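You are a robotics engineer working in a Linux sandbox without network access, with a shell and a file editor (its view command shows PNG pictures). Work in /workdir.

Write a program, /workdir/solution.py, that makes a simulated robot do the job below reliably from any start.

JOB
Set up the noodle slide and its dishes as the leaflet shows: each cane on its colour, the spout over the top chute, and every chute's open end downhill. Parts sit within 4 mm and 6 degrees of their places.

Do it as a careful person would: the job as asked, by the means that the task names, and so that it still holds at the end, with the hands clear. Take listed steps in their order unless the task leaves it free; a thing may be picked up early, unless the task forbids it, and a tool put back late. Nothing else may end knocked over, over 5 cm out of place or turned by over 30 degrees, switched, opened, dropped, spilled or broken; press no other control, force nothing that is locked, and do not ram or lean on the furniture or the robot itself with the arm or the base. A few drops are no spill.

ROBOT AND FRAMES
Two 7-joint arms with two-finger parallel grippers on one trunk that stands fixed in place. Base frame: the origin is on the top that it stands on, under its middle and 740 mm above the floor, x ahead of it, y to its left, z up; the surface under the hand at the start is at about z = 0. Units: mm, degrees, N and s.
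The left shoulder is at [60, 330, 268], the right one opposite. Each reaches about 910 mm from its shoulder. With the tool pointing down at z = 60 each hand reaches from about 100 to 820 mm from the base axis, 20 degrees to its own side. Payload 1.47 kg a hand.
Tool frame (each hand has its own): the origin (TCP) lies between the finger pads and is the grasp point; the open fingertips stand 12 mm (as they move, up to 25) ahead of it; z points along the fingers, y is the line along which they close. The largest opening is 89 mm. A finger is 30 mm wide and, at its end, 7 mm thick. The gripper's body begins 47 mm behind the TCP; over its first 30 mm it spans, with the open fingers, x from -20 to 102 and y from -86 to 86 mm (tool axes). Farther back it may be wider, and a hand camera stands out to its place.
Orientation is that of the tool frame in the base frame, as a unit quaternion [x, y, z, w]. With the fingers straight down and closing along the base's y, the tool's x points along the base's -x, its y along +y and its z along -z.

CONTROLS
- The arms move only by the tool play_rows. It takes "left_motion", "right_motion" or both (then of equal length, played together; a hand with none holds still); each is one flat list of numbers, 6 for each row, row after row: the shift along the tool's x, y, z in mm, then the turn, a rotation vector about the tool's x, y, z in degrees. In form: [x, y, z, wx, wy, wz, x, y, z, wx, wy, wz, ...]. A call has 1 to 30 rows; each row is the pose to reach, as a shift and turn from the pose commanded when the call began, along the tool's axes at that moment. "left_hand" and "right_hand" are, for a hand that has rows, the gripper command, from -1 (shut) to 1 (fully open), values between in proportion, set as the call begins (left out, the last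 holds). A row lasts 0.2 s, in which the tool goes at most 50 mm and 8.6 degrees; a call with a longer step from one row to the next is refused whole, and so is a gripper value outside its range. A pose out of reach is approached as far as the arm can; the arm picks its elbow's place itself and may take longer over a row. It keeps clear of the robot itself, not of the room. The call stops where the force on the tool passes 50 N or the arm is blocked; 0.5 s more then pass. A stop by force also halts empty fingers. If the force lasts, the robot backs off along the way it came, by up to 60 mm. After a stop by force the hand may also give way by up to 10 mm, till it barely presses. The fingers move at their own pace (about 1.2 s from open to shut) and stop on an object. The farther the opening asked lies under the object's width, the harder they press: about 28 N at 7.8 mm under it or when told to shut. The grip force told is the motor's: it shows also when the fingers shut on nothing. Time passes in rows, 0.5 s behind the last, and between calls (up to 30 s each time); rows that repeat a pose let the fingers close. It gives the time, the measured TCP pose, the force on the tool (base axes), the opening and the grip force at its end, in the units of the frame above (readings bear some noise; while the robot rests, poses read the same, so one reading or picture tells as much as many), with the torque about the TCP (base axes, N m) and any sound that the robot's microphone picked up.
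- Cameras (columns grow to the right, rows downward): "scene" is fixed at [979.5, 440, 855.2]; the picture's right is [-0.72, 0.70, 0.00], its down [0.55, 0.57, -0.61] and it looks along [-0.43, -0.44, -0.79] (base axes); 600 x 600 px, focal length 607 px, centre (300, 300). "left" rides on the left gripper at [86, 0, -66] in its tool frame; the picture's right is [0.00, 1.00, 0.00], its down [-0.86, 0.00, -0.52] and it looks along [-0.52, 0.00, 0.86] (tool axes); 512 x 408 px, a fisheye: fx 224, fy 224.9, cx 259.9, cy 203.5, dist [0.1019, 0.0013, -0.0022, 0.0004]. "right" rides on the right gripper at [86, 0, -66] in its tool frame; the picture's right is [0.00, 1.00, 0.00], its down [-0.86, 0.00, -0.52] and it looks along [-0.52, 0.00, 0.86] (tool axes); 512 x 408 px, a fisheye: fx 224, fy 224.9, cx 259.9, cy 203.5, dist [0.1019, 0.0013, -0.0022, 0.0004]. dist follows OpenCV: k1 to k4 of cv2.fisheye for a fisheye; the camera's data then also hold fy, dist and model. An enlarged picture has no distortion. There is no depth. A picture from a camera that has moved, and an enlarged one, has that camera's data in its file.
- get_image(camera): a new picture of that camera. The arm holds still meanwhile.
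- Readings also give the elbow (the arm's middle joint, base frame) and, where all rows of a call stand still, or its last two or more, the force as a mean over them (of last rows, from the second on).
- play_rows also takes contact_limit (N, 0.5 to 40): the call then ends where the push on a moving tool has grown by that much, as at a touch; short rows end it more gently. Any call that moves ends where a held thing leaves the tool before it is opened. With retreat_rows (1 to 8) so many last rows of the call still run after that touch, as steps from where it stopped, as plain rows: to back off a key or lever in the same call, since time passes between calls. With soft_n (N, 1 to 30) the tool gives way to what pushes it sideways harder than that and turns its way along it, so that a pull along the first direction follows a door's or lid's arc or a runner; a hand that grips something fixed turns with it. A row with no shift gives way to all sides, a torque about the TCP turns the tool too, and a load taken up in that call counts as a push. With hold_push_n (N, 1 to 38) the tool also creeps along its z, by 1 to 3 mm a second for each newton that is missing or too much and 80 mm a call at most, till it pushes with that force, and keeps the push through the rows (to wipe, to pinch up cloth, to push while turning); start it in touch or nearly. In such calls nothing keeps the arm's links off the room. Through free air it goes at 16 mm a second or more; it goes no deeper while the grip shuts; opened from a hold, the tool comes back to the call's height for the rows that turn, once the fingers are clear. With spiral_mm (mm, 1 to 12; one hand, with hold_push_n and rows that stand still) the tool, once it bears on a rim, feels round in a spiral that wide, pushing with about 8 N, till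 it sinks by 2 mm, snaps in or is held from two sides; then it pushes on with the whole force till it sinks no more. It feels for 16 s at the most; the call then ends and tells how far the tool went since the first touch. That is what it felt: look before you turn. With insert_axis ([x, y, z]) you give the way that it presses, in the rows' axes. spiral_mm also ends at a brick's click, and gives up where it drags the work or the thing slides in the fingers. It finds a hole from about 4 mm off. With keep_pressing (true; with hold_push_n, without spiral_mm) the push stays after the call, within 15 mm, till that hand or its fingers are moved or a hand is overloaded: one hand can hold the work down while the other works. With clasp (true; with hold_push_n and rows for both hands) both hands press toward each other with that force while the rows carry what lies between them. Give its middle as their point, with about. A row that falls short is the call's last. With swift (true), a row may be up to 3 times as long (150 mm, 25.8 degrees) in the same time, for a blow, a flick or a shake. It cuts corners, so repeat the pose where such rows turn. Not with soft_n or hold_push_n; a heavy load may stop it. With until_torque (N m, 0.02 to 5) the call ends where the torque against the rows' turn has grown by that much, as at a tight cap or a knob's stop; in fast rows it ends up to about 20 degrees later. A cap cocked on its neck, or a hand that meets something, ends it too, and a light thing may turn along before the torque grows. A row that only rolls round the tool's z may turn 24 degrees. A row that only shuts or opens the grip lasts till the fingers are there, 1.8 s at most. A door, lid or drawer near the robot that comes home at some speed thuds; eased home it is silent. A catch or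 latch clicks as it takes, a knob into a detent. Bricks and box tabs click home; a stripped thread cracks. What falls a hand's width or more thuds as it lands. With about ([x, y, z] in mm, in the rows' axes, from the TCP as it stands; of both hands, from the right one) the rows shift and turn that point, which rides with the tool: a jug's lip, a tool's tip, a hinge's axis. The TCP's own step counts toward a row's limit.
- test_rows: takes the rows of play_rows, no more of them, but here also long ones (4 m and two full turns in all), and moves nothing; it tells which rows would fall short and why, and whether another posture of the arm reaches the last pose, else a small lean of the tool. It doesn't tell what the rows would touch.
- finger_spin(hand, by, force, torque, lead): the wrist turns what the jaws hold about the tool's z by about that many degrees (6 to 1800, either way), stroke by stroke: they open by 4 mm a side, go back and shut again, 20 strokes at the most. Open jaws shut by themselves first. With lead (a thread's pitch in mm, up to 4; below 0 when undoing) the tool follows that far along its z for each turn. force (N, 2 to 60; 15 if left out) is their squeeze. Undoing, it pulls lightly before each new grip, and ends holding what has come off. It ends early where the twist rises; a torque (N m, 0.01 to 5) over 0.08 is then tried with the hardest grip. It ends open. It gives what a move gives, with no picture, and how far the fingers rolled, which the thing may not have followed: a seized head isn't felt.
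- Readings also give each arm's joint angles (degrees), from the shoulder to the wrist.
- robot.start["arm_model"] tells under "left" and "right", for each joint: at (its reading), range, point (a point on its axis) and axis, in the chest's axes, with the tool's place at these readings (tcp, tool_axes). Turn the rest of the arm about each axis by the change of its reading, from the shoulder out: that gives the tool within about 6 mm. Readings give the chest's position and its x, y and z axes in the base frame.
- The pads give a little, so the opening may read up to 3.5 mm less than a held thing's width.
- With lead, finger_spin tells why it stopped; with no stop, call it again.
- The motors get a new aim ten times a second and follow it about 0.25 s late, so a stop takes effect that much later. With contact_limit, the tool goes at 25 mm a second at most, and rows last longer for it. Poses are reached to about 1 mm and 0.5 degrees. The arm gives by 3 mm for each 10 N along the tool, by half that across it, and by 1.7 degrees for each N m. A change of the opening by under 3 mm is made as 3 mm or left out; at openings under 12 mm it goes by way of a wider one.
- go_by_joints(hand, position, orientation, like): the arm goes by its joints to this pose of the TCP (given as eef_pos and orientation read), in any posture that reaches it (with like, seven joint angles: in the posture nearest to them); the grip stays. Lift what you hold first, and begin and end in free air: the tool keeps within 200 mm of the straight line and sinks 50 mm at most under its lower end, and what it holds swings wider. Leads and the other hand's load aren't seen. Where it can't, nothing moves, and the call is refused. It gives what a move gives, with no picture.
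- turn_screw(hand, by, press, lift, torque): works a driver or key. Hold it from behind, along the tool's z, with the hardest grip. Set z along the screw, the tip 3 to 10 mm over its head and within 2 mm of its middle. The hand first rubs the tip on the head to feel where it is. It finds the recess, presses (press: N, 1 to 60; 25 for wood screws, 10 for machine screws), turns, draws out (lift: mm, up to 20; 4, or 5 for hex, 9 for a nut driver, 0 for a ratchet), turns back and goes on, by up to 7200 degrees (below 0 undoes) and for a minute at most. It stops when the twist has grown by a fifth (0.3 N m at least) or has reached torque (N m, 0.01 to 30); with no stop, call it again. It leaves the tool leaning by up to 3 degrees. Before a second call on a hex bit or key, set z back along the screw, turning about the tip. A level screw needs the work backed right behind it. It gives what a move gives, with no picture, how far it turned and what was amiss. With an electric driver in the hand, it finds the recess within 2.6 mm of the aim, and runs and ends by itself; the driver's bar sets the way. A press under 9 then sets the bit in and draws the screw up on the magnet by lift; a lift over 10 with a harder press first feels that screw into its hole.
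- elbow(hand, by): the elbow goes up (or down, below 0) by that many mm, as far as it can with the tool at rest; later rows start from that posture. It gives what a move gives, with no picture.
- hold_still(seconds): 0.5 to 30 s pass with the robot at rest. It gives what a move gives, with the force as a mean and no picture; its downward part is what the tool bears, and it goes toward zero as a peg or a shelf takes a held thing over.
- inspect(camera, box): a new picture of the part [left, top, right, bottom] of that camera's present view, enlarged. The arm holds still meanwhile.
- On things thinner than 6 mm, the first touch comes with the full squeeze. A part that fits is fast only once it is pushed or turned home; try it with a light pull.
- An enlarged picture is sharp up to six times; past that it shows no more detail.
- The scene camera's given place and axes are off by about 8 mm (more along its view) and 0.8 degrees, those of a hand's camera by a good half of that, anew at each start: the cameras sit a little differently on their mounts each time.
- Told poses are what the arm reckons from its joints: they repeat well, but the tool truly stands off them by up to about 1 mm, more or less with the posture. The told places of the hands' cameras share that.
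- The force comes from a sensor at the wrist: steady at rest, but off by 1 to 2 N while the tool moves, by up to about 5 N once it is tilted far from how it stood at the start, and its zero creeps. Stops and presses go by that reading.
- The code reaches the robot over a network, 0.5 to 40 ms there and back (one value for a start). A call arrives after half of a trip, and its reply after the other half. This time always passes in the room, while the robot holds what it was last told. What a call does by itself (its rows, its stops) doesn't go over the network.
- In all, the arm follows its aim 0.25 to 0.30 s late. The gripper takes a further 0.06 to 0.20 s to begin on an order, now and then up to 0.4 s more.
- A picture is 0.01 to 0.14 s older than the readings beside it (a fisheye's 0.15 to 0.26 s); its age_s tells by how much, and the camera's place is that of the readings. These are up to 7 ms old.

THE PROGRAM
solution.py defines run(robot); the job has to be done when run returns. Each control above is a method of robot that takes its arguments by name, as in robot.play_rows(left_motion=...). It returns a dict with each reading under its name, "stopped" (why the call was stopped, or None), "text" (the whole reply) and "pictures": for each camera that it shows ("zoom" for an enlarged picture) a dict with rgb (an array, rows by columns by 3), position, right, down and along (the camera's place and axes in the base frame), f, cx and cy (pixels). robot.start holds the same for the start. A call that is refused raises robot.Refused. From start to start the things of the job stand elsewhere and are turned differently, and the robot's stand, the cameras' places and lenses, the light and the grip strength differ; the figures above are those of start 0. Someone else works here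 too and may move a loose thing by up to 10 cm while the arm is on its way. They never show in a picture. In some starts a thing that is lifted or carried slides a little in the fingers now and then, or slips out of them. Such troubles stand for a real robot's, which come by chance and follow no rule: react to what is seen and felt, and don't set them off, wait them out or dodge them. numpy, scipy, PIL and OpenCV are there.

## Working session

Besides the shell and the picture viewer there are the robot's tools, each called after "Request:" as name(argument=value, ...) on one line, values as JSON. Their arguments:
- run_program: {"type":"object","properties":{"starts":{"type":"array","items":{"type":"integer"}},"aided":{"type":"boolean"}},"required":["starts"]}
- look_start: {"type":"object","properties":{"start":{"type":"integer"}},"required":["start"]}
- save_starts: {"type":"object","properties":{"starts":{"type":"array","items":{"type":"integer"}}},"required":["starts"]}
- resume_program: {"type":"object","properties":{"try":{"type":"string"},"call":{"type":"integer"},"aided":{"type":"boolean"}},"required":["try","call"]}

Start 0 reads:
t: 0.0
left_eef_pos: [377.0, 105.0, 343.7]
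left_orientation: [0.001, 1.0, 0.001, 0.0]
left_force: [0.0, 0.0, 0.0]
left_wrist_torque: [0.0, 0.0, 0.0]
left_gripper_width: 88.7
left_gripper_force: 0.0
left_joint angles: [38.5, -17.4, -2.7, 115.7, -0.8, 81.7, -144.0]
left_elbow: [32.1, 355.0, 562.9]
right_eef_pos: [359.3, -154.7, 324.3]
right_orientation: [0.001, 1.0, 0.001, 0.0]
right_force: [0.0, 0.0, 0.0]
right_wrist_torque: [0.0, 0.0, 0.0]
right_gripper_width: 88.7
right_gripper_force: 0.1
right_joint angles: [60.8, -28.7, -23.6, 125.6, -11.1, 81.1, -138.4]
right_elbow: [29.8, -426.0, 548.0]
chest position: [0.1, -0.1, 268.2]
chest axes: [[1.0, -0.0004, 0.0], [0.0004, 1.0, 0.0], [0.0, 0.0, 1.0]]
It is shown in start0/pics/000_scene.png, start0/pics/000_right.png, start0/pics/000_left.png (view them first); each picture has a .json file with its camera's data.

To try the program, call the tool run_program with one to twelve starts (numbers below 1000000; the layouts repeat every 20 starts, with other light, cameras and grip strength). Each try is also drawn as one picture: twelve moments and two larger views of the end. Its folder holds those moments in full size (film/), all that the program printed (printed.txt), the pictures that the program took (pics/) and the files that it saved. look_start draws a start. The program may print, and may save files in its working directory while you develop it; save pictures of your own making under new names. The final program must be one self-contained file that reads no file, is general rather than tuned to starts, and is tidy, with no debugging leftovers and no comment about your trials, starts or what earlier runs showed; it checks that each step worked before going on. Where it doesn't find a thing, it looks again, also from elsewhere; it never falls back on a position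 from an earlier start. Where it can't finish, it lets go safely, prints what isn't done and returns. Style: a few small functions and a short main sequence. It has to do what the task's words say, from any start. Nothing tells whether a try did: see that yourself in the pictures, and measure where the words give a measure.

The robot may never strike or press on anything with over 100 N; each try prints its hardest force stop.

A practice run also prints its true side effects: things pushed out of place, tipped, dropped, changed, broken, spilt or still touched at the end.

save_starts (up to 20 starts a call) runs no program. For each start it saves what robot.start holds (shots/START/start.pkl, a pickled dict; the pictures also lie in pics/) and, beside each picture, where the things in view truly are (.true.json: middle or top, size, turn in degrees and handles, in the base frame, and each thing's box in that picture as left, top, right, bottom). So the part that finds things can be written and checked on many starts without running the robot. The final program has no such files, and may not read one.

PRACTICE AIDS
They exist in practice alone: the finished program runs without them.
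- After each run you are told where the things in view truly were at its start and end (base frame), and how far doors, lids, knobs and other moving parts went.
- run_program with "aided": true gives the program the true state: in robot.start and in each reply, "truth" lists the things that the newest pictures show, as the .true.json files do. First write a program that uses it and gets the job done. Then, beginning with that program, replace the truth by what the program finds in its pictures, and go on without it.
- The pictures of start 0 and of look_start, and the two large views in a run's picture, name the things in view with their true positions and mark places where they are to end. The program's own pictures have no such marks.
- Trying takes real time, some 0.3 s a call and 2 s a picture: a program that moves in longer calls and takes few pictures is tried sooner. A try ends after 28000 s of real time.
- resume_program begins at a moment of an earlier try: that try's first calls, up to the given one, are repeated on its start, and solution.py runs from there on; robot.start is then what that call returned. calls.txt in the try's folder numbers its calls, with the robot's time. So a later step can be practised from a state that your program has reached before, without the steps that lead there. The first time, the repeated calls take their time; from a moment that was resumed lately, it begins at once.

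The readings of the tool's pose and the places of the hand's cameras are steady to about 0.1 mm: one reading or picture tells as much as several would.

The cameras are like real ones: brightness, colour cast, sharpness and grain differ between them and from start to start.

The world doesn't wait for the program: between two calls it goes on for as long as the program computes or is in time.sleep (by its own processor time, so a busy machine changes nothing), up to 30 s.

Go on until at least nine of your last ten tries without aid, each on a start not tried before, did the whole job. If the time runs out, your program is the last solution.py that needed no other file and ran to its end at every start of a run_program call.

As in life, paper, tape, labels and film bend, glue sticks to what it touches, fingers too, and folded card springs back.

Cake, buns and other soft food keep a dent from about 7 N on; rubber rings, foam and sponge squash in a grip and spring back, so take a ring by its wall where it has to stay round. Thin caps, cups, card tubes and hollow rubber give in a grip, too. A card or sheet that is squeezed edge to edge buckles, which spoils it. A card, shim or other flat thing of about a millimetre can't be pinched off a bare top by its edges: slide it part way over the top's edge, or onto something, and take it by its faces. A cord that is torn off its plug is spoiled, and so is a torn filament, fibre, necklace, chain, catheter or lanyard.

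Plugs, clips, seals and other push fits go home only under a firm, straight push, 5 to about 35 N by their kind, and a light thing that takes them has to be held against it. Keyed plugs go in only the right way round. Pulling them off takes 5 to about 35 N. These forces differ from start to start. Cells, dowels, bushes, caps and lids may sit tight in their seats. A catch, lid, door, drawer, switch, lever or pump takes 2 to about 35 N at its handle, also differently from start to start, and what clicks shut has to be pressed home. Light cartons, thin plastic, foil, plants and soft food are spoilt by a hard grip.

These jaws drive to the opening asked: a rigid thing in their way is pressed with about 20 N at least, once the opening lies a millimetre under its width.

```bash
cd /workdir; ls -laR . | head -50; cat start0/pics/*.json
```

```text
.:
total 16
drwxr-xr-x  4 agent agent 4096 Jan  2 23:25 .
drwxr-xr-x 22 root  root  4096 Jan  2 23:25 ..
drwxr-xr-x  2 agent agent 4096 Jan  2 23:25 pics
drwxr-xr-x  3 agent agent 4096 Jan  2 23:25 start0

./pics:
total 8
drwxr-xr-x 2 agent agent 4096 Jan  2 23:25 .
drwxr-xr-x 4 agent agent 4096 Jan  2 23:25 ..

./start0:
total 12
drwxr-xr-x 3 agent agent 4096 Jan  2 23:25 .
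drwxr-xr-x 4 agent agent 4096 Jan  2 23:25 ..
drwxr-xr-x 2 agent agent 4096 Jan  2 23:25 pics

./start0/pics:
total 1232
drwxr-xr-x 2 agent agent   4096 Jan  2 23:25 .
drwxr-xr-x 3 agent agent   4096 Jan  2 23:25 ..
-rw-r--r-- 1 agent agent    269 Jan  1  1970 000_left.json
-rw-r--r-- 1 agent agent 311387 Jan  1  1970 000_left.png
-rw-r--r-- 1 agent agent    269 Jan  1  1970 000_right.json
-rw-r--r-- 1 agent agent 351747 Jan  1  1970 000_right.png
-rw-r--r-- 1 agent agent    195 Jan  1  1970 000_scene.json
-rw-r--r-- 1 agent agent 571290 Jan  1  1970 000_scene.png
{"position": [290.7, 105.2, 410.1], "right": [0.0009, 1.0, 0.0002], "down": [0.8563, -0.0008, 0.5164], "along": [0.5164, -0.0003, -0.8563], "f": 224.0, "cx": 259.9, "cy": 203.5, "fy": 224.9, "dist": [0.1019, 0.0013, -0.0022, 0.0004], "model": "fisheye", "age_s": 0.232}{"position": [272.0, -155.2, 389.8], "right": [0.0009, 1.0, 0.0009], "down": [0.8563, -0.0012, 0.5165], "along": [0.5165, 0.0002, -0.8563], "f": 224.0, "cx": 259.9, "cy": 203.5, "fy": 224.9, "dist": [0.1019, 0.0013, -0.0022, 0.0004], "model": "fisheye", "age_s": 0.214}{"position": [979.5, 440.0, 855.2], "right": [-0.7173, 0.6967, 0.0], "down": [0.5497, 0.5659, -0.6145], "along": [-0.4281, -0.4408, -0.7889], "f": 607.1, "cx": 300.0, "cy": 300.0, "age_s": 0.113}
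```

View /workdir/start0/pics/000_scene.png

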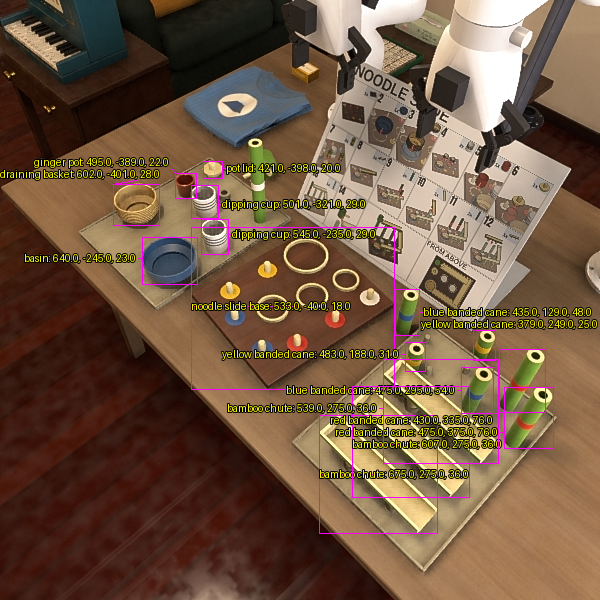

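View /workdir/start0/pics/000_right.png

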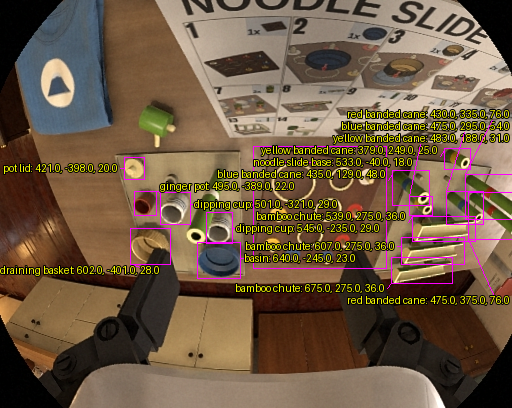

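View /workdir/start0/pics/000_left.png

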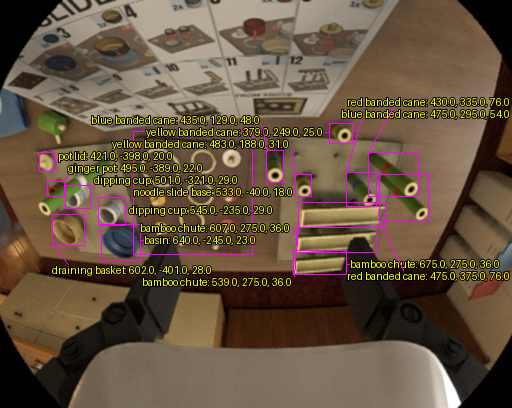

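Request:
save_starts(starts=[0,1,2,3,4,5,6,7,8,9,10,11,12,13,14,15,16,17,18,19])

```text
shots/0: start.pkl, pics/000_scene.true.json, pics/000_right.true.json, pics/000_left.true.json
shots/1: start.pkl, pics/000_scene.true.json, pics/000_right.true.json, pics/000_left.true.json
shots/2: start.pkl, pics/000_scene.true.json, pics/000_right.true.json, pics/000_left.true.json
shots/3: start.pkl, pics/000_scene.true.json, pics/000_right.true.json, pics/000_left.true.json
shots/4: start.pkl, pics/000_scene.true.json, pics/000_right.true.json, pics/000_left.true.json
shots/5: start.pkl, pics/000_scene.true.json, pics/000_right.true.json, pics/000_left.true.json
shots/6: start.pkl, pics/000_scene.true.json, pics/000_right.true.json, pics/000_left.true.json
shots/7: start.pkl, pics/000_scene.true.json, pics/000_right.true.json, pics/000_left.true.json
shots/8: start.pkl, pics/000_scene.true.json, pics/000_right.true.json, pics/000_left.true.json
shots/9: start.pkl, pics/000_scene.true.json, pics/000_right.true.json, pics/000_left.true.json
shots/10: start.pkl, pics/000_scene.true.json, pics/000_right.true.json, pics/000_left.true.json
shots/11: start.pkl, pics/000_scene.true.json, pics/000_right.true.json, pics/000_left.true.json
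shots/12: start.pkl, pics/000_scene.true.json, pics/000_right.true.json, pics/000_left.true.json
shots/13: start.pkl, pics/000_scene.true.json, pics/000_right.true.json, pics/000_left.true.json
shots/14: start.pkl, pics/000_scene.true.json, pics/000_right.true.json, pics/000_left.true.json
shots/15: start.pkl, pics/000_scene.true.json, pics/000_right.true.json, pics/000_left.true.json
shots/16: start.pkl, pics/000_scene.true.json, pics/000_right.true.json, pics/000_left.true.json
shots/17: start.pkl, pics/000_scene.true.json, pics/000_right.true.json, pics/000_left.true.json
shots/18: start.pkl, pics/000_scene.true.json, pics/000_right.true.json, pics/000_left.true.json
shots/19: start.pkl, pics/000_scene.true.json, pics/000_right.true.json, pics/000_left.true.json
```

Request:
look_start(start=1)

```text
t: 0.0
left_eef_pos: [360.2, 153.7, 351.3]
left_orientation: [-0.001, 1.0, 0.0, 0.0]
left_force: [0.0, 0.0, 0.0]
left_wrist_torque: [0.0, 0.0, 0.0]
left_gripper_width: 88.8
left_gripper_force: 0.1
left_joint angles: [61.3, -27.9, -23.3, 120.6, -10.7, 85.4, -138.5]
left_elbow: [33.1, 422.9, 550.1]
right_eef_pos: [400.0, -231.2, 301.2]
right_orientation: [-0.001, 1.0, 0.0, 0.0]
right_force: [0.0, 0.0, 0.0]
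right_wrist_torque: [0.0, 0.0, 0.0]
right_gripper_width: 88.8
right_gripper_force: 0.1
right_joint angles: [76.7, -38.5, -45.2, 127.0, -26.5, 83.1, -138.3]
right_elbow: [61.0, -488.1, 520.1]
chest position: [0.1, -0.1, 268.0]
chest axes: [[1.0, -0.0004, 0.0], [0.0004, 1.0, 0.0], [0.0, 0.0, 1.0]]
pictures: runs/002_start1/pics/000_scene.png, runs/002_start1/pics/000_right.png, runs/002_start1/pics/000_left.png
```

```bash
cd /workdir; cat shots/0/pics/000_scene.true.json; echo; ls shots/0/pics; python3 -c "
import pickle
d=pickle.load(open('shots/0/start.pkl','rb'))
for k,v in d.items():
    if k!='pictures': print(k,v)
"; nproc; python3 -c "import cv2,scipy,numpy;print(cv2.__version__,scipy.__version__,numpy.__version__)"; pip list 2>/dev/null
```

```text
{"time_s": 0.0, "things": [{"name": "noodle slide base", "centre": [533.0, -40.0, 18.0], "size": [270.0, 230.0, 36.0], "yaw": -7.0, "tilt": 0, "foot_top_z": [0.0, 36.0], "box": [191, 227, 394, 389]}, {"name": "basin", "centre": [640.0, -245.0, 23.0], "size": [96.0, 96.0, 34.0], "yaw": 107.0, "tilt": 0, "foot_top_z": [6.0, 40.0], "box": [142, 237, 197, 284]}, {"name": "draining basket", "centre": [602.0, -401.0, 28.0], "size": [80.0, 80.0, 44.0], "yaw": -180.0, "tilt": 0, "foot_top_z": [6.0, 50.0], "box": [113, 184, 159, 225]}, {"name": "dipping cup", "centre": [545.0, -235.0, 29.0], "size": [46.0, 46.0, 46.0], "yaw": 90.0, "tilt": 0, "foot_top_z": [6.0, 52.0], "box": [201, 219, 228, 254]}, {"name": "dipping cup", "centre": [501.0, -321.0, 29.0], "size": [46.0, 46.0, 46.0], "yaw": -79.0, "tilt": 0, "foot_top_z": [6.0, 52.0], "box": [191, 185, 218, 218]}, {"name": "ginger pot", "centre": [495.0, -389.0, 22.0], "size": [38.0, 38.0, 32.0], "yaw": -31.0, "tilt": 0, "foot_top_z": [6.0, 38.0], "box": [175, 173, 196, 198]}, {"name":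 "pot lid", "centre": [421.0, -398.0, 20.0], "size": [40.0, 40.0, 27.0], "yaw": -10.0, "tilt": 0, "foot_top_z": [6.0, 33.0], "box": [203, 161, 222, 178]}, {"name": "yellow banded cane", "centre": [379.0, 249.0, 25.0], "size": [24.0, 24.0, 50.0], "yaw": -75.0, "tilt": 0, "foot_top_z": [0.0, 50.0], "box": [473, 330, 495, 360]}, {"name": "yellow banded cane", "centre": [483.0, 188.0, 31.0], "size": [24.0, 24.0, 50.0], "yaw": -50.0, "tilt": 0, "foot_top_z": [6.0, 56.0], "box": [405, 342, 425, 371]}, {"name": "bamboo chute", "centre": [675.0, 275.0, 36.0], "size": [180.0, 40.0, 58.0], "yaw": 90.0, "tilt": 0, "foot_top_z": [7.0, 65.0], "box": [319, 415, 437, 533]}, {"name": "blue banded cane", "centre": [435.0, 129.0, 48.0], "size": [24.0, 24.0, 95.0], "yaw": -161.0, "tilt": 0, "foot_top_z": [0.0, 95.0], "box": [395, 289, 419, 335]}, {"name": "blue banded cane", "centre": [475.0, 295.0, 54.0], "size": [24.0, 24.0, 95.0], "yaw": 90.0, "tilt": 0, "foot_top_z": [6.0, 101.0], "box": [461, 367, 493, 413]}, {"name": "bamboo chute", "centre": [607.0, 275.0, 36.0], "size": [180.0, 40.0, 58.0], "yaw": 90.0, "tilt": 0, "foot_top_z": [7.0, 65.0], "box": [352, 386, 469, 497]}, {"name": "red banded cane", "centre": [430.0, 335.0, 76.0], "size": [24.0, 24.0, 140.0], "yaw": 90.0, "tilt": 0, "foot_top_z": [6.0, 146.0], "box": [499, 349, 545, 412]}, {"name": "red banded cane", "centre": [475.0, 375.0, 76.0], "size": [24.0, 24.0, 140.0], "yaw": 90.0, "tilt": 0, "foot_top_z": [6.0, 146.0], "box": [504, 387, 553, 448]}, {"name": "bamboo chute", "centre": [539.0, 275.0, 36.0], "size": [180.0, 40.0, 58.0], "yaw": 90.0, "tilt": 0, "foot_top_z": [7.0, 65.0], "box": [383, 359, 498, 463]}]}
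000_left.json
000_left.png
000_left.true.json
000_right.json
000_right.png
000_right.true.json
000_scene.json
000_scene.png
000_scene.true.json
stopped None
text t: 0.0
left_eef_pos: [377.0, 105.0, 343.7]
left_orientation: [0.001, 1.0, 0.001, 0.0]
left_force: [0.0, 0.0, 0.0]
left_wrist_torque: [0.0, 0.0, 0.0]
left_gripper_width: 88.7
left_gripper_force: 0.0
left_joint angles: [38.5, -17.4, -2.7, 115.7, -0.8, 81.7, -144.0]
left_elbow: [32.1, 355.0, 562.9]
right_eef_pos: [359.3, -154.7, 324.3]
right_orientation: [0.001, 1.0, 0.001, 0.0]
right_force: [0.0, 0.0, 0.0]
right_wrist_torque: [0.0, 0.0, 0.0]
right_gripper_width: 88.7
right_gripper_force: 0.1
right_joint angles: [60.8, -28.7, -23.6, 125.6, -11.1, 81.1, -138.4]
right_elbow: [29.8, -426.0, 548.0]
chest position: [0.1, -0.1, 268.2]
chest axes: [[1.0, -0.0004, 0.0], [0.0004, 1.0, 0.0], [0.0, 0.0, 1.0]]
t 0.0
left_eef_pos [377.0, 105.0, 343.7]
left_orientation [0.001, 1.0, 0.001, 0.0]
left_force [0.0, 0.0, 0.0]
left_wrist_torque [0.0, 0.0, 0.0]
left_gripper_width 88.7
left_gripper_force 0.0
left_joint angles [38.5, -17.4, -2.7, 115.7, -0.8, 81.7, -144.0]
left_elbow [32.1, 355.0, 562.9]
right_eef_pos [359.3, -154.7, 324.3]
right_orientation [0.001, 1.0, 0.001, 0.0]
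right_force [0.0, 0.0, 0.0]
right_wrist_torque [0.0, 0.0, 0.0]
right_gripper_width 88.7
right_gripper_force 0.1
right_joint angles [60.8, -28.7, -23.6, 125.6, -11.1, 81.1, -138.4]
right_elbow [29.8, -426.0, 548.0]
chest position [0.1, -0.1, 268.2]
chest axes [[1.0, -0.0004, 0.0], [0.0004, 1.0, 0.0], [0.0, 0.0, 1.0]]
arm_model {'left': {'at': [38.53, -17.39, -2.67, 115.66, -0.85, 81.74, -143.96], 'range': [[-175.0, 175.0], [-116.0, 118.0], [-175.0, 175.0], [-3.0, 181.0], [-175.0, 175.0], [-95.0, 178.0], [-175.0, 175.0]], 'point': [[60.0, 330.0, 0.0], [60.0, 330.0, 0.0], [-8.5, 384.5, 279.6], [32.2, 355.3, 295.3], [315.7, 149.9, 322.6], [315.7, 149.9, 322.6], [377.1, 105.2, 225.6]], 'axis': [[0.0, 0.0, -1.0], [0.623, 0.7822, 0.0], [0.2338, -0.1862, -0.9543], [0.5876, 0.8091, -0.0139], [-0.7995, 0.5831, 0.1442], [0.5893, 0.8079, 0.0007], [0.0, -0.0009, 1.0]], 'slides': [False, False, False, False, False, False, False], 'tcp': [377.1, 105.3, 75.8], 'tool_axes': [[-1.0, 0.0012, 0.0], [0.0012, 1.0, 0.0009], [0.0, 0.0009, -1.0]]}, 'right': {'at': [60.76, -28.68, -23.6, 125.59, -11.14, 81.15, -138.41], 'range': [[-175.0, 175.0], [-116.0, 118.0], [-175.0, 175.0], [-3.0, 181.0], [-175.0, 175.0], [-95.0, 178.0], [-175.0, 175.0]], 'point': [[60.0, -330.0, 0.0], [60.0, -330.0, 0.0], [-8.7, -452.7, 257.1], [30.3, -426.1, 280.2], [302.4, -205.3, 302.9], [302.4, -205.3, 302.9], [359.3, -154.8, 206.0]], 'axis': [[0.0, 0.0, 1.0], [-0.8726, 0.4885, 0.0], [-0.2344, -0.4187, 0.8774], [-0.6281, 0.7541, 0.1921], [0.7398, 0.6552, -0.153], [-0.6628, 0.7488, 0.0011], [0.0, 0.0015, -1.0]], 'slides': [False, False, False, False, False, False, False], 'tcp': [359.3, -154.6, 56.2], 'tool_axes': [[-1.0, 0.0012, 0.0], [0.0012, 1.0, 0.0015], [0.0, 0.0015, -1.0]]}}
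2
4.12.0 1.16.1 2.3.5
```

View /workdir/runs/002_start1/pics/000_scene.png

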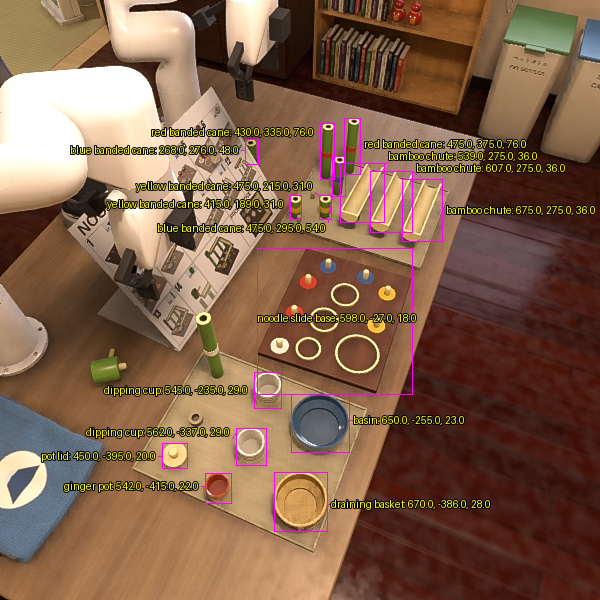

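```bash
cd /workdir; mkdir -p tmp; cat > tmp/m.py <<'E'
import json,pickle,numpy as np
from PIL import Image
for s in range(20):
    seen={}
    for c in ['scene','left','right']:
        for t in json.load(open(f'shots/{s}/pics/000_{c}.true.json'))['things']:
            seen[(t['name'],tuple(t['centre']))]=t
    d=pickle.load(open(f'shots/{s}/start.pkl','rb'))
    print(s,'cam',np.round(d['pictures']['scene']['position']),d['pictures']['scene']['f'],d['left_eef_pos'],d['right_eef_pos'],d['chest position'])
    print('   ','; '.join(f"{k[0].replace(' banded cane','').replace('noodle slide ','').replace('bamboo ','').replace('dipping ','').replace('draining ','')} {int(k[1][0])},{int(k[1][1])},{int(t['foot_top_z'][0])}"+(f" y{int(t['yaw'])}" if 'base' in k[0] or 'chute' in k[0] else '')+(f" T{t['tilt']}" if t['tilt'] else '') for k,t in seen.items()))
for g in range(0,20,6):
    M=Image.new('RGB',(1800,1200))
    for i,s in enumerate(range(g,min(20,g+6))):
        d=pickle.load(open(f'shots/{s}/start.pkl','rb'))
        M.paste(Image.fromarray(d['pictures']['scene']['rgb']),(600*(i%3),600*(i//3)))
    M.save(f'tmp/m{g}.png')
E
python3 tmp/m.py
```

```text
0 cam [980. 440. 855.] 607.1 [377.0, 105.0, 343.7] [359.3, -154.7, 324.3] [0.1, -0.1, 268.2]
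    base 533,-40,0 y-7; basin 640,-245,6; basket 602,-401,6; cup 545,-235,6; cup 501,-321,6; ginger pot 495,-389,6; pot lid 421,-398,6; yellow 379,249,0; yellow 483,188,6; chute 675,275,7 y90; blue 435,129,0; blue 475,295,6; chute 607,275,7 y90; red 430,335,6; red 475,375,6; chute 539,275,7 y90
1 cam [ 756. -590.  872.] 539.0 [360.2, 153.7, 351.3] [400.0, -231.2, 301.2] [0.1, -0.1, 268.0]
    base 598,-27,0 y93; basin 650,-255,6; basket 670,-386,6; cup 545,-235,6; cup 562,-337,6; ginger pot 542,-415,6; pot lid 450,-395,6; yellow 415,189,6; yellow 475,215,6; chute 675,275,7 y90; blue 268,276,0; blue 475,295,6; chute 607,275,7 y90; red 430,335,6; red 475,375,6; chute 539,275,7 y90
2 cam [ 948. -910.  990.] 824.2 [374.3, 113.8, 298.5] [406.6, -221.8, 299.5] [0.1, 0.1, 267.9]
    base 538,-10,0 y86; basin 644,-247,6; basket 645,-367,6; cup 539,-228,6; cup 517,-307,6; ginger pot 476,-409,6; pot lid 413,-385,6; yellow 424,235,6; yellow 493,236,6; chute 675,275,7 y90; blue 332,281,0; blue 475,295,6; chute 607,275,7 y90; red 430,335,6; red 475,375,6; chute 539,275,7 y90
3 cam [984. 421. 830.] 558.1 [431.6, 167.2, 284.8] [422.7, -189.6, 267.4] [-0.0, -0.0, 267.8]
    base 570,-16,0 y97; basin 650,-255,6; basket 647,-392,6; cup 521,-247,6; cup 545,-315,6; ginger pot 519,-383,6; pot lid 450,-395,6; yellow 428,237,6; yellow 475,215,6; chute 675,275,7 y90; blue 318,286,0; blue 475,295,6; chute 607,275,7 y90; red 430,335,6; red 475,375,6; chute 539,275,7 y90
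4 cam [ 967. -490.  867.] 542.1 [376.5, 108.2, 310.5] [401.0, -230.6, 316.0] [-0.1, -0.0, 268.0]
    base 592,-64,0 y95; basin 650,-305,6; basket 650,-425,6; cup 545,-285,6; cup 561,-358,6; ginger pot 561,-425,6; pot lid 450,-445,6; yellow 302,267,0; yellow 487,130,6; chute 675,225,7 y90; blue 350,183,0; blue 475,245,6; chute 607,225,7 y90; red 430,285,6; red 475,325,6; chute 539,225,7 y90
5 cam [1003.  435.  808.] 572.8 [355.6, 163.2, 339.5] [353.1, -169.0, 366.3] [0.1, -0.1, 268.1]
    base 569,-20,0 y92; basin 663,-239,6; basket 629,-392,6; cup 520,-227,6; cup 506,-318,6; ginger pot 545,-395,6; pot lid 450,-395,6; yellow 426,204,6; yellow 475,215,6; chute 675,275,7 y90; blue 313,254,0; blue 475,295,6; chute 607,275,7 y90; red 430,335,6; red 475,375,6; chute 539,275,7 y90
6 cam [1239. -658. 1038.] 740.9 [360.9, 152.2, 347.1] [437.9, -151.4, 275.6] [-0.2, 0.1, 268.0]
    base 558,-15,0 y90; basin 650,-255,6; basket 650,-375,6; cup 543,-350,6; cup 483,-281,6; ginger pot 552,-417,6; pot lid 450,-395,6; yellow 429,282,6; yellow 491,235,6; chute 675,275,7 y90; blue 358,249,0; blue 475,295,6; chute 607,275,7 y90; red 430,335,6; red 475,375,6; chute 539,275,7 y90
7 cam [1012.  576.  687.] 513.4 [378.8, 99.8, 364.8] [427.6, -177.1, 294.1] [0.0, -0.0, 268.1]
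    base 577,-67,0 y96; basin 651,-314,6; basket 669,-457,6; cup 525,-297,6; cup 543,-368,6; ginger pot 552,-449,6; pot lid 423,-434,6; yellow 420,157,6; yellow 384,335,0; chute 675,225,7 y90; blue 322,236,0; blue 475,245,6; chute 607,225,7 y90; red 430,285,6; red 475,325,6; chute 539,225,7 y90
8 cam [ 874. -678.  710.] 570.7 [373.8, 115.1, 324.3] [345.4, -184.3, 366.4] [0.1, 0.2, 268.1]
    base 549,-22,0 y-83; basin 658,-266,6; basket 652,-385,6; cup 568,-231,6; cup 550,-320,6; ginger pot 531,-422,6; pot lid 451,-396,6; yellow 436,197,6; yellow 475,215,6; chute 675,275,7 y90; blue 277,297,0; blue 475,295,6; chute 607,275,7 y90; red 430,335,6; red 475,375,6; chute 539,275,7 y90
9 cam [761. 586. 762.] 597.2 [377.4, 104.2, 350.6] [392.4, -244.9, 309.8] [0.2, 0.3, 268.2]
    base 566,-59,0 y92; basin 656,-300,6; basket 646,-443,6; cup 524,-306,6; cup 533,-371,6; ginger pot 552,-446,6; pot lid 431,-442,6; yellow 331,236,0; yellow 488,136,6; chute 670,238,7 y93; blue 407,240,6; blue 479,230,6; chute 602,235,7 y93; red 423,287,6; red 466,329,6; chute 534,232,7 y93
10 cam [1081.  892.  872.] 810.3 [423.9, 185.5, 295.0] [360.7, -153.0, 317.5] [-0.1, 0.0, 268.1]
    base 555,-34,0 y-177; basin 587,-251,6; basket 619,-397,6; cup 482,-235,6; cup 485,-315,6; ginger pot 469,-410,6; pot lid 321,-384,-1 T6; yellow 361,229,6; yellow 502,168,6; chute 625,275,7 y90; blue 259,333,0; blue 439,322,6; chute 557,275,7 y90; red 380,335,6; red 425,375,6; chute 497,317,6 y92
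11 cam [939. 493. 822.] 593.2 [368.5, 130.4, 318.9] [354.8, -166.1, 365.2] [0.0, 0.1, 267.9]
    base 614,-20,0 y86; basin 650,-255,6; basket 642,-407,6; cup 525,-217,6; cup 545,-315,6; ginger pot 541,-370,6; pot lid 450,-395,6; yellow 379,252,0; yellow 475,215,6; chute 675,275,7 y90; blue 421,189,6; blue 470,334,6; chute 607,275,7 y90; red 430,335,6; red 475,375,6; chute 539,275,7 y90
12 cam [1238. -829.  903.] 727.2 [377.5, 103.1, 330.8] [418.0, -199.7, 315.5] [-0.0, 0.0, 268.0]
    base 558,-19,0 y94; basin 650,-255,6; basket 678,-398,6; cup 514,-222,6; cup 539,-336,6; ginger pot 521,-416,6; pot lid 450,-395,6; yellow 430,175,6; yellow 475,215,6; chute 675,275,7 y90; blue 319,293,0; blue 475,295,6; chute 607,275,7 y90; red 430,335,6; red 475,375,6; chute 539,275,7 y90
13 cam [ 818. -528.  915.] 548.7 [365.0, 141.8, 358.0] [420.0, -194.5, 305.2] [-0.0, -0.1, 268.0]
    base 508,-73,0 y-85; basin 622,-319,6; basket 600,-425,6; cup 509,-277,6; cup 495,-365,6; ginger pot 457,-429,6; pot lid 400,-445,6; yellow 291,185,0; yellow 372,364,0; chute 631,226,7 y90; blue 372,131,6; blue 434,211,6; chute 564,266,6 y-80; red 386,284,6; red 430,324,6; chute 495,225,7 y90
14 cam [804. 627. 785.] 621.3 [428.9, 173.9, 264.8] [370.0, -127.5, 338.2] [0.2, -0.1, 267.9]
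    base 586,-13,0 y89; basin 650,-255,6; basket 651,-386,6; cup 545,-235,6; cup 542,-329,6; ginger pot 511,-394,6; pot lid 417,-390,6; yellow 361,323,0; yellow 481,216,6; chute 681,277,7 y90; blue 418,185,6; blue 484,259,6; chute 613,277,7 y90; red 436,336,6; red 480,376,6; chute 545,277,7 y90
15 cam [1007. -603.  697.] 546.6 [437.3, 150.5, 293.2] [408.0, -218.1, 317.0] [-0.1, -0.1, 268.0]
    base 552,-19,0 y-84; basin 666,-236,6; basket 682,-386,6; cup 521,-238,6; cup 545,-315,6; ginger pot 480,-327,6; pot lid 450,-395,6; yellow 430,255,6; yellow 475,215,6; chute 675,275,7 y90; blue 348,243,0; blue 475,295,6; chute 607,275,7 y90; red 430,335,6; red 475,375,6; chute 539,275,7 y90
16 cam [764. 498. 889.] 595.2 [354.2, 167.4, 321.3] [364.5, -143.0, 336.8] [0.1, -0.1, 267.8]
    base 550,-20,0 y90; basin 635,-240,6; basket 671,-390,6; cup 530,-222,6; cup 531,-302,6; ginger pot 521,-366,6; pot lid 437,-383,6; yellow 455,256,6; yellow 572,133,0; chute 675,275,7 y90; blue 332,330,0; blue 475,295,6; chute 607,275,7 y90; red 430,335,6; red 475,375,6; chute 539,275,7 y90
17 cam [1053.  495. 1184.] 816.6 [368.9, 133.7, 324.0] [363.2, -146.4, 318.5] [-0.2, -0.1, 268.2]
    base 572,-14,0 y91; basin 658,-261,6; basket 658,-405,6; cup 519,-229,6; cup 508,-331,6; ginger pot 521,-409,6; pot lid 442,-386,6; yellow 348,292,0; yellow 475,215,6; chute 675,275,7 y90; blue 416,229,6; blue 475,295,6; chute 607,275,7 y90; red 430,335,6; red 475,375,6; chute 539,275,7 y90
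18 cam [ 801. -564.  933.] 533.4 [379.5, 97.5, 322.7] [429.4, -239.8, 360.1] [0.1, -0.1, 268.0]
    base 547,-68,0 y98; basin 600,-305,6; basket 600,-425,6; cup 495,-285,6; cup 465,-373,6; ginger pot 496,-462,6; pot lid 379,-429,6; yellow 294,240,0; yellow 425,165,6; chute 625,225,7 y90; blue 377,183,6; blue 426,275,6; chute 557,225,7 y90; red 380,285,6; red 425,325,6; chute 489,225,7 y90
19 cam [ 894. -616.  891.] 552.8 [386.5, 64.1, 308.4] [361.8, -287.9, 330.0] [0.1, -0.1, 268.1]
    base 582,-125,0 y-92; basin 650,-355,6; basket 650,-475,6; cup 545,-335,6; cup 515,-431,6; ginger pot 441,-510,6; pot lid 363,-482,0; yellow 337,175,0; yellow 475,115,6; chute 675,175,7 y90; blue 317,116,0; blue 482,163,6; chute 607,175,7 y90; red 430,235,6; red 475,275,6; chute 539,175,7 y90
```

View /workdir/tmp/m0.png

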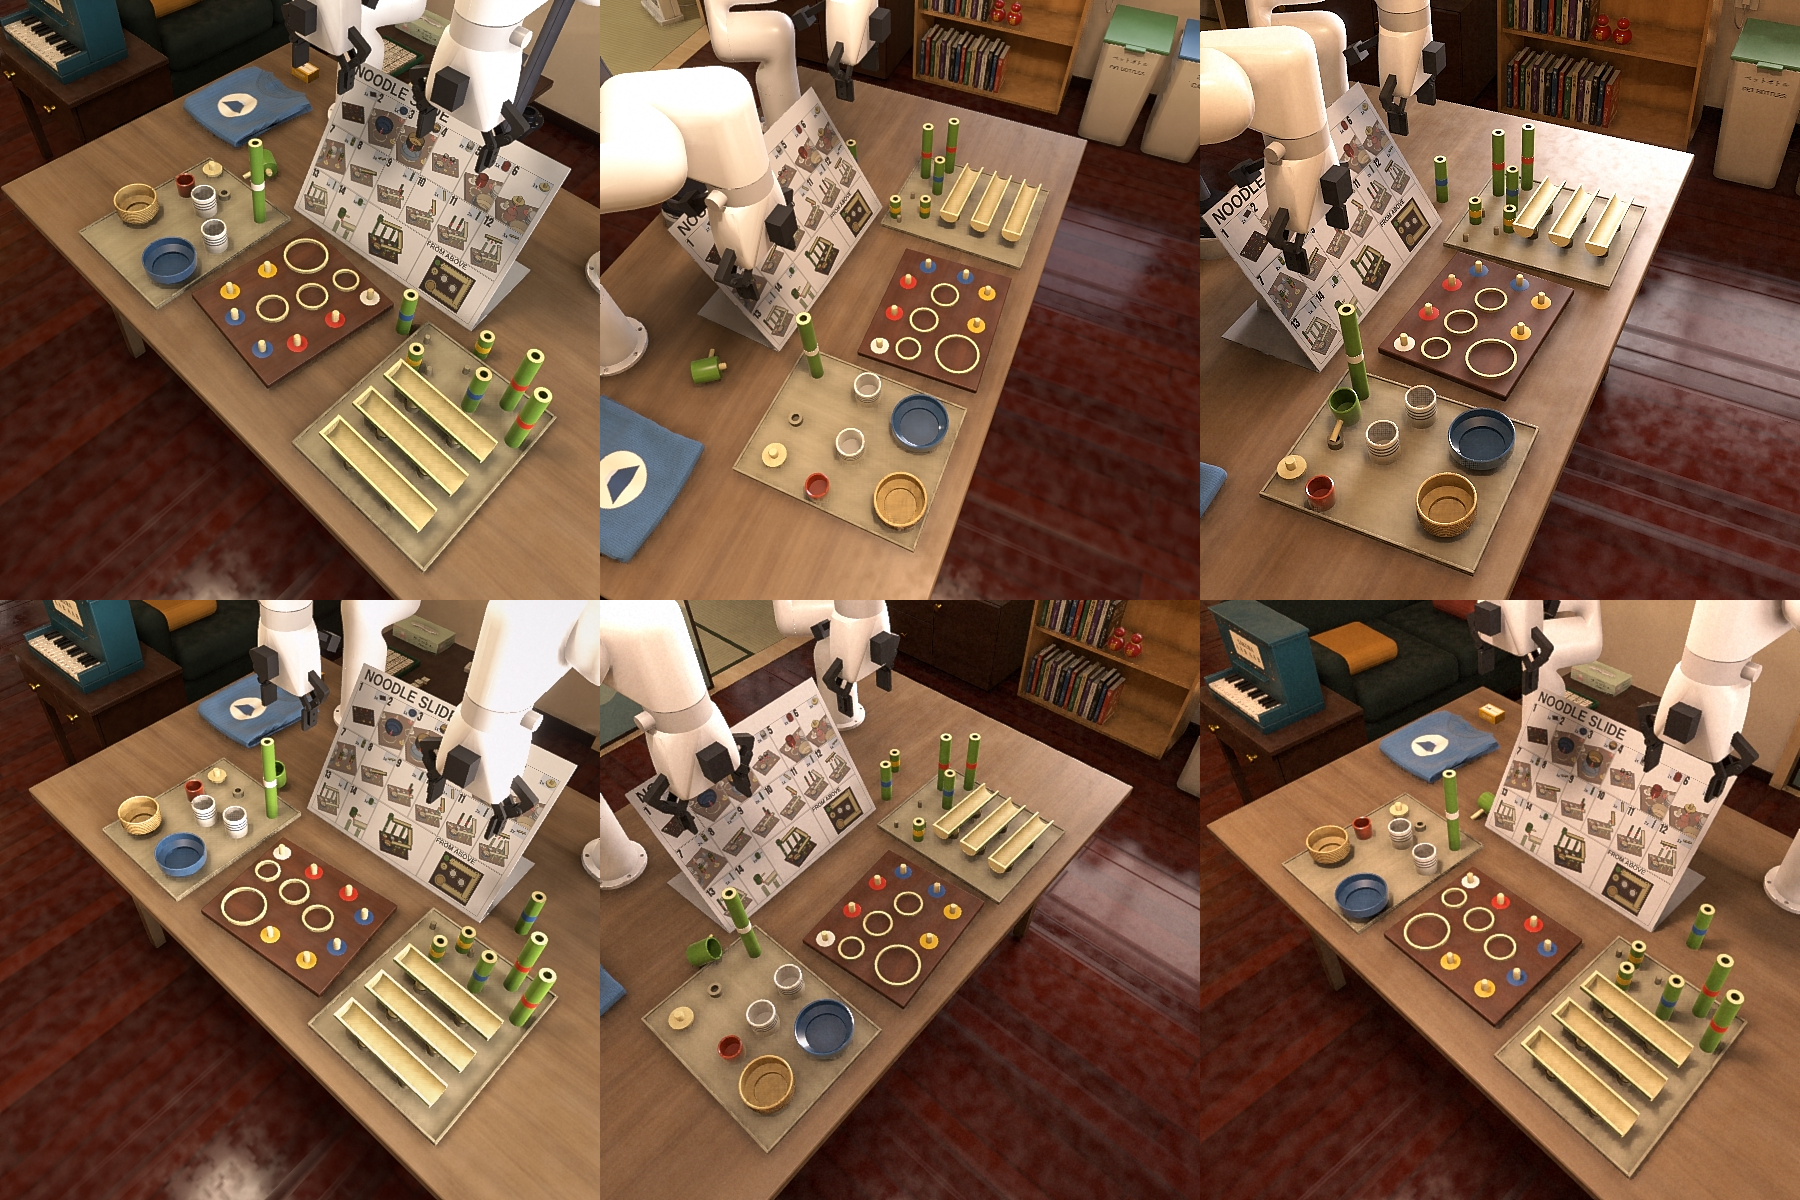

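View /workdir/tmp/m6.png

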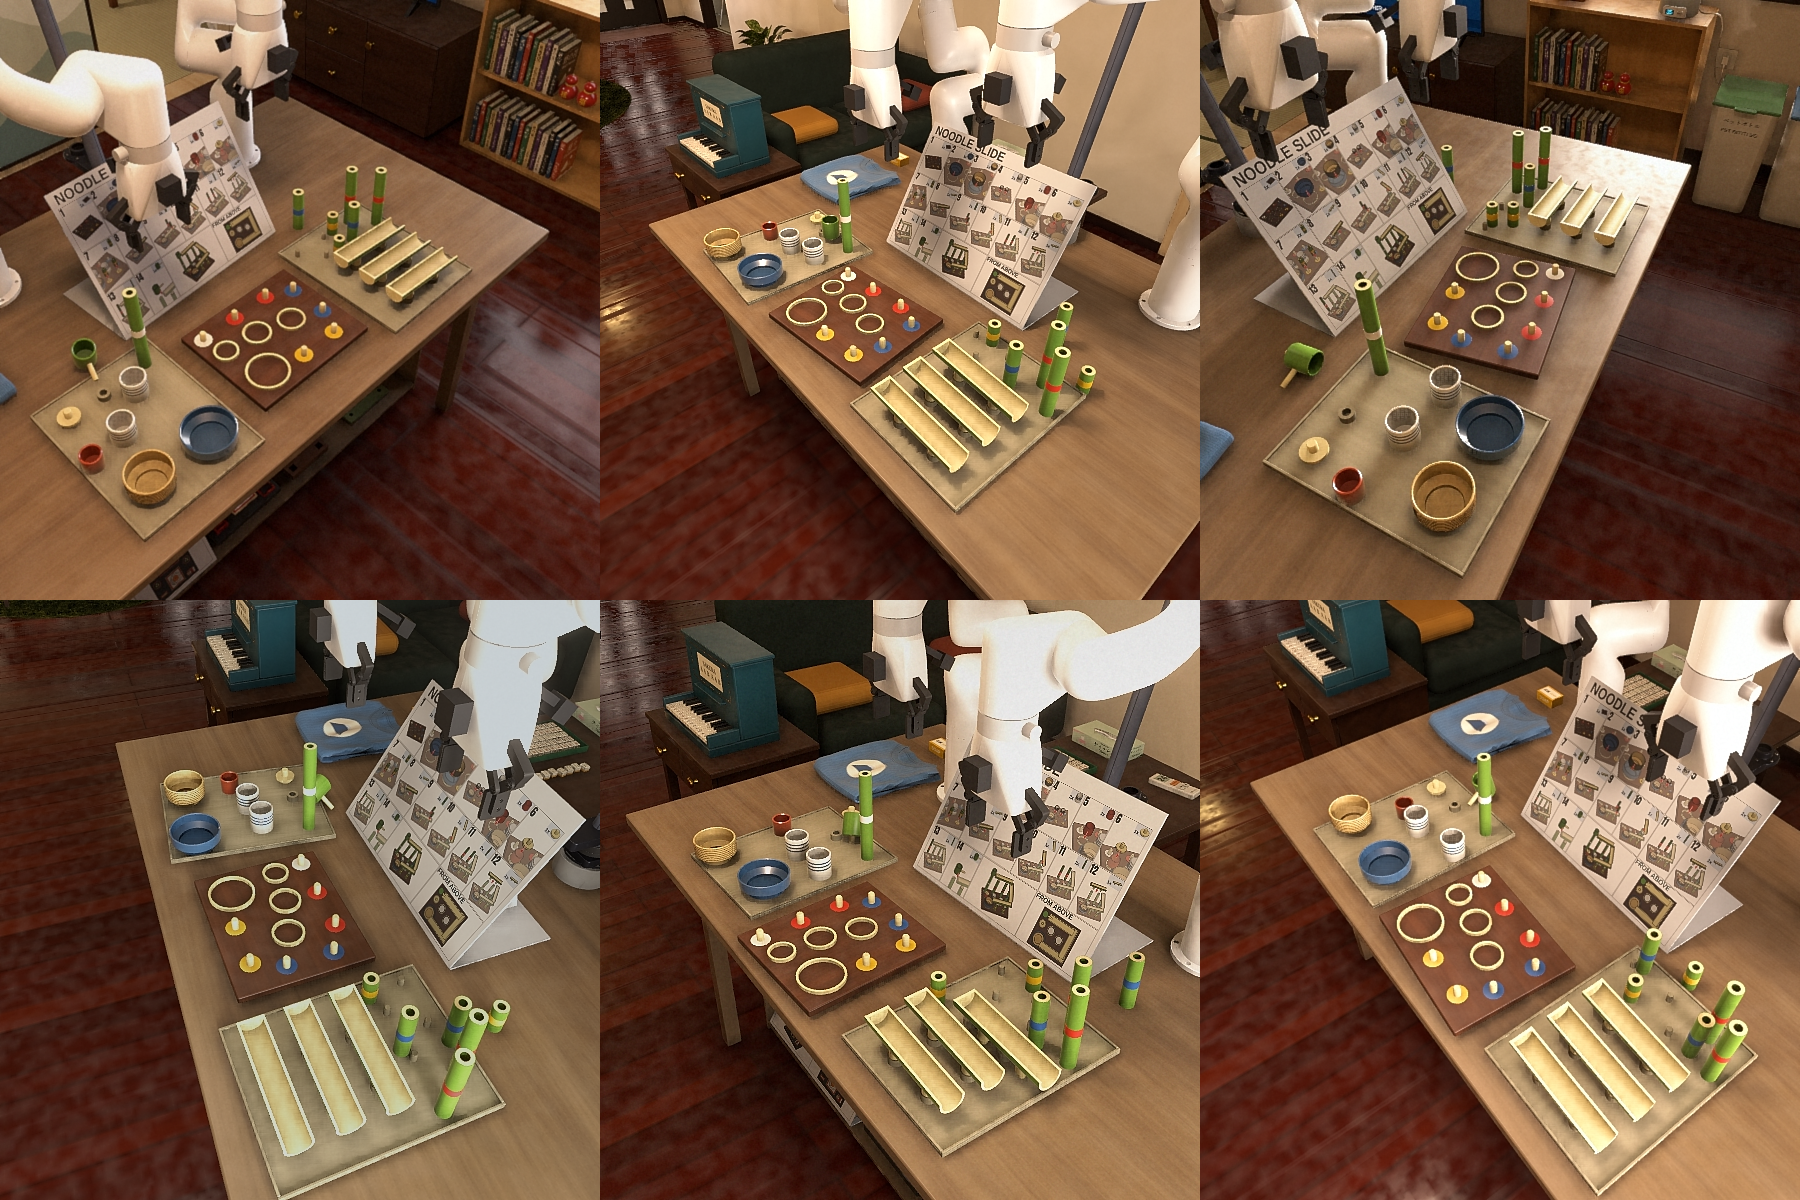

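View /workdir/tmp/m12.png

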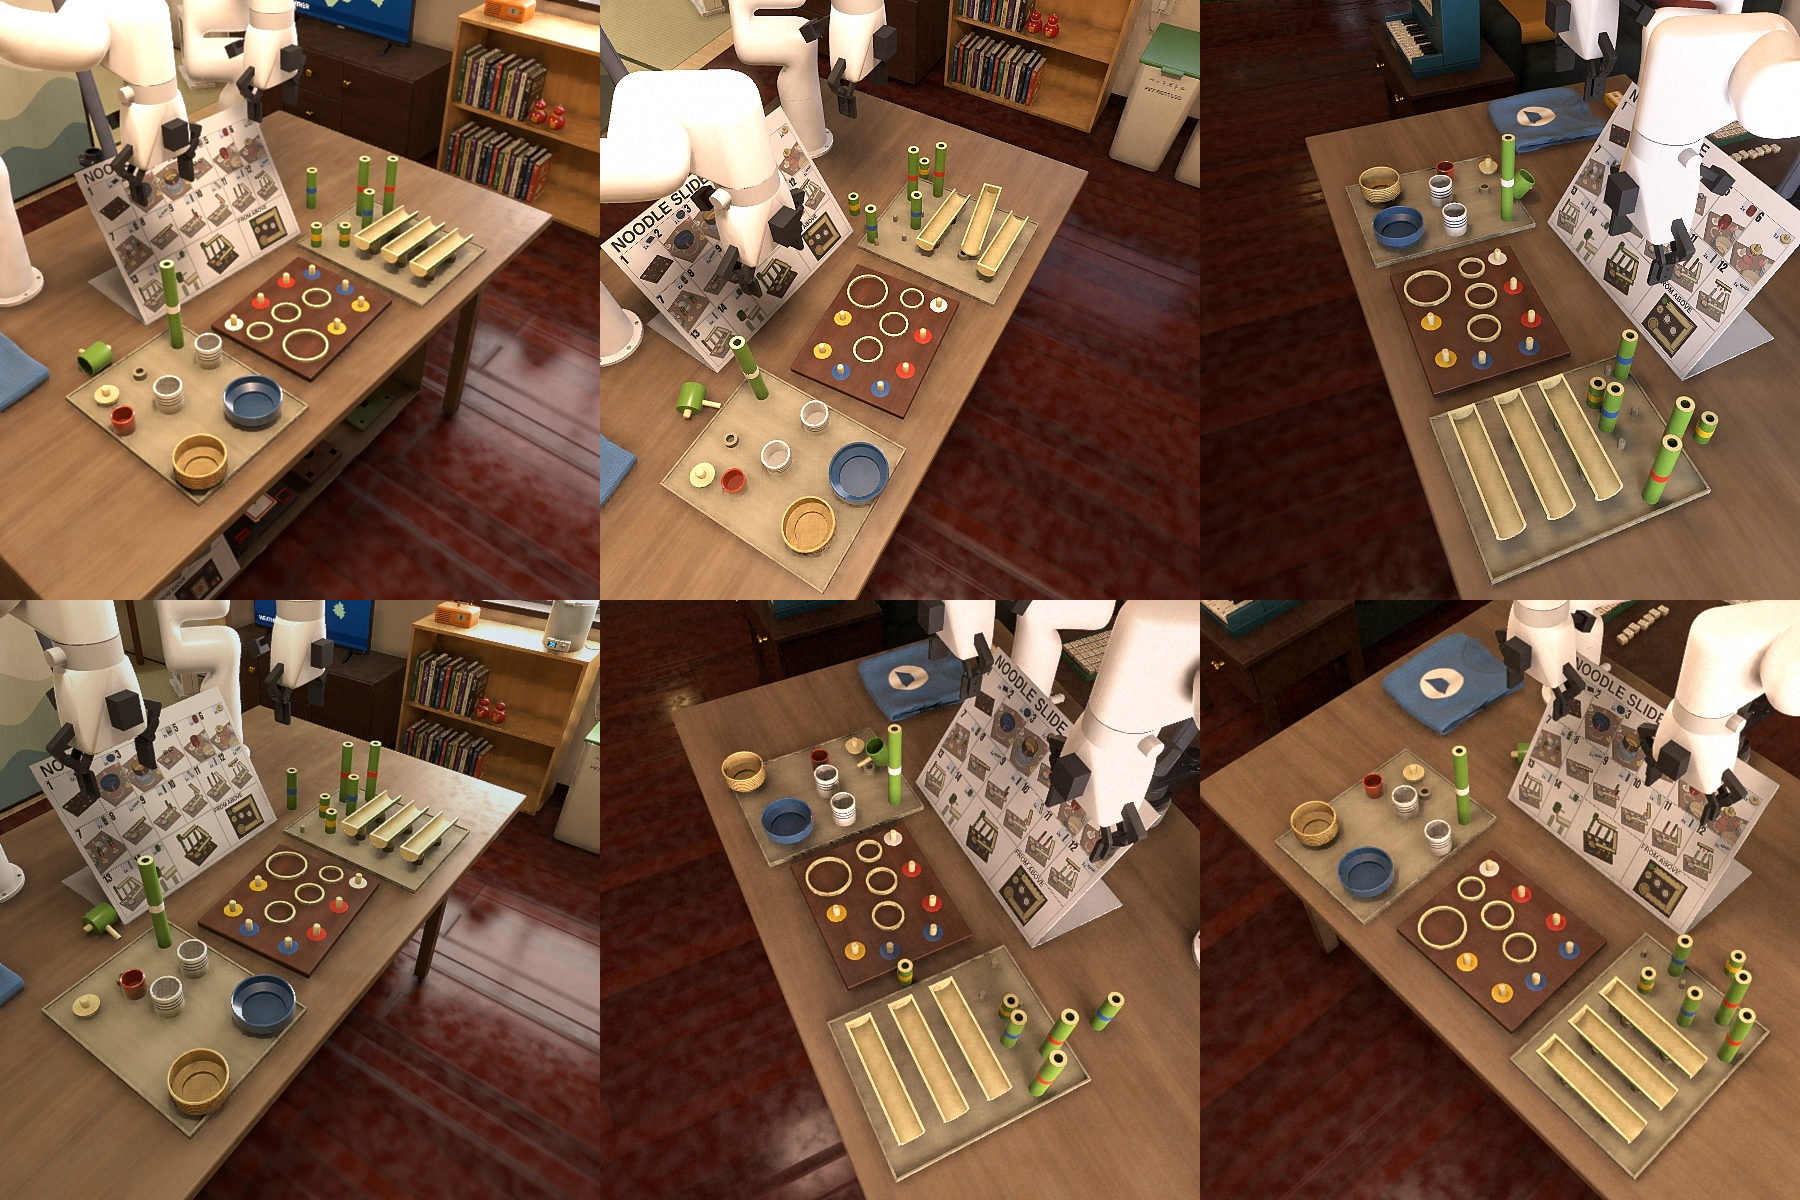

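```bash
cd /workdir; cat > solution.py <<'E'
import numpy as np, pickle
from scipy.spatial.transform import Rotation as Rot
def run(robot):
    st=robot.start
    def move(hand,p,R=None):
        nonlocal st
        p0=np.array(st[hand+'_eef_pos']);R0=Rot.from_quat(st[hand+'_orientation'])
        if R is None:R=R0
        d=R0.inv().apply(np.array(p)-p0);w=(R0.inv()*R).as_rotvec(degrees=True)
        n=int(max(np.linalg.norm(d)/35,np.linalg.norm(w)/8))+1
        rows=[float(v) for i in range(1,n+1) for v in list(d*i/n)+list(w*i/n)]
        st=robot.play_rows(**{hand+'_motion':rows})
        print(st['text']); print(list(st.keys()), list(st['pictures'].keys()))
    print(st.get('truth'))
    move('left',[380,420,380])
    move('right',[380,-420,380])
    r=robot.get_image(camera='scene')
    print(r['text'])
    r=robot.inspect(camera='scene',box=[290,55,580,345])
    print(r['text']); print({k:(v if k!='rgb' else v.shape) for k,v in r['pictures']['zoom'].items()})
    for b in [[320,60,430,170],[390,95,500,205],[465,130,575,240],[290,135,400,245],[350,170,460,280],[415,215,525,325]]:
        r=robot.inspect(camera='scene',box=b)
    r=robot.inspect(camera='scene',box=[190,125,300,235])
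    print(r.get('truth'))
    r=robot.inspect(camera='scene',box=[310,350,510,550])
    r=robot.get_image(camera='right')
    print(r.get('truth'))
E
```

```text
(no output)
```

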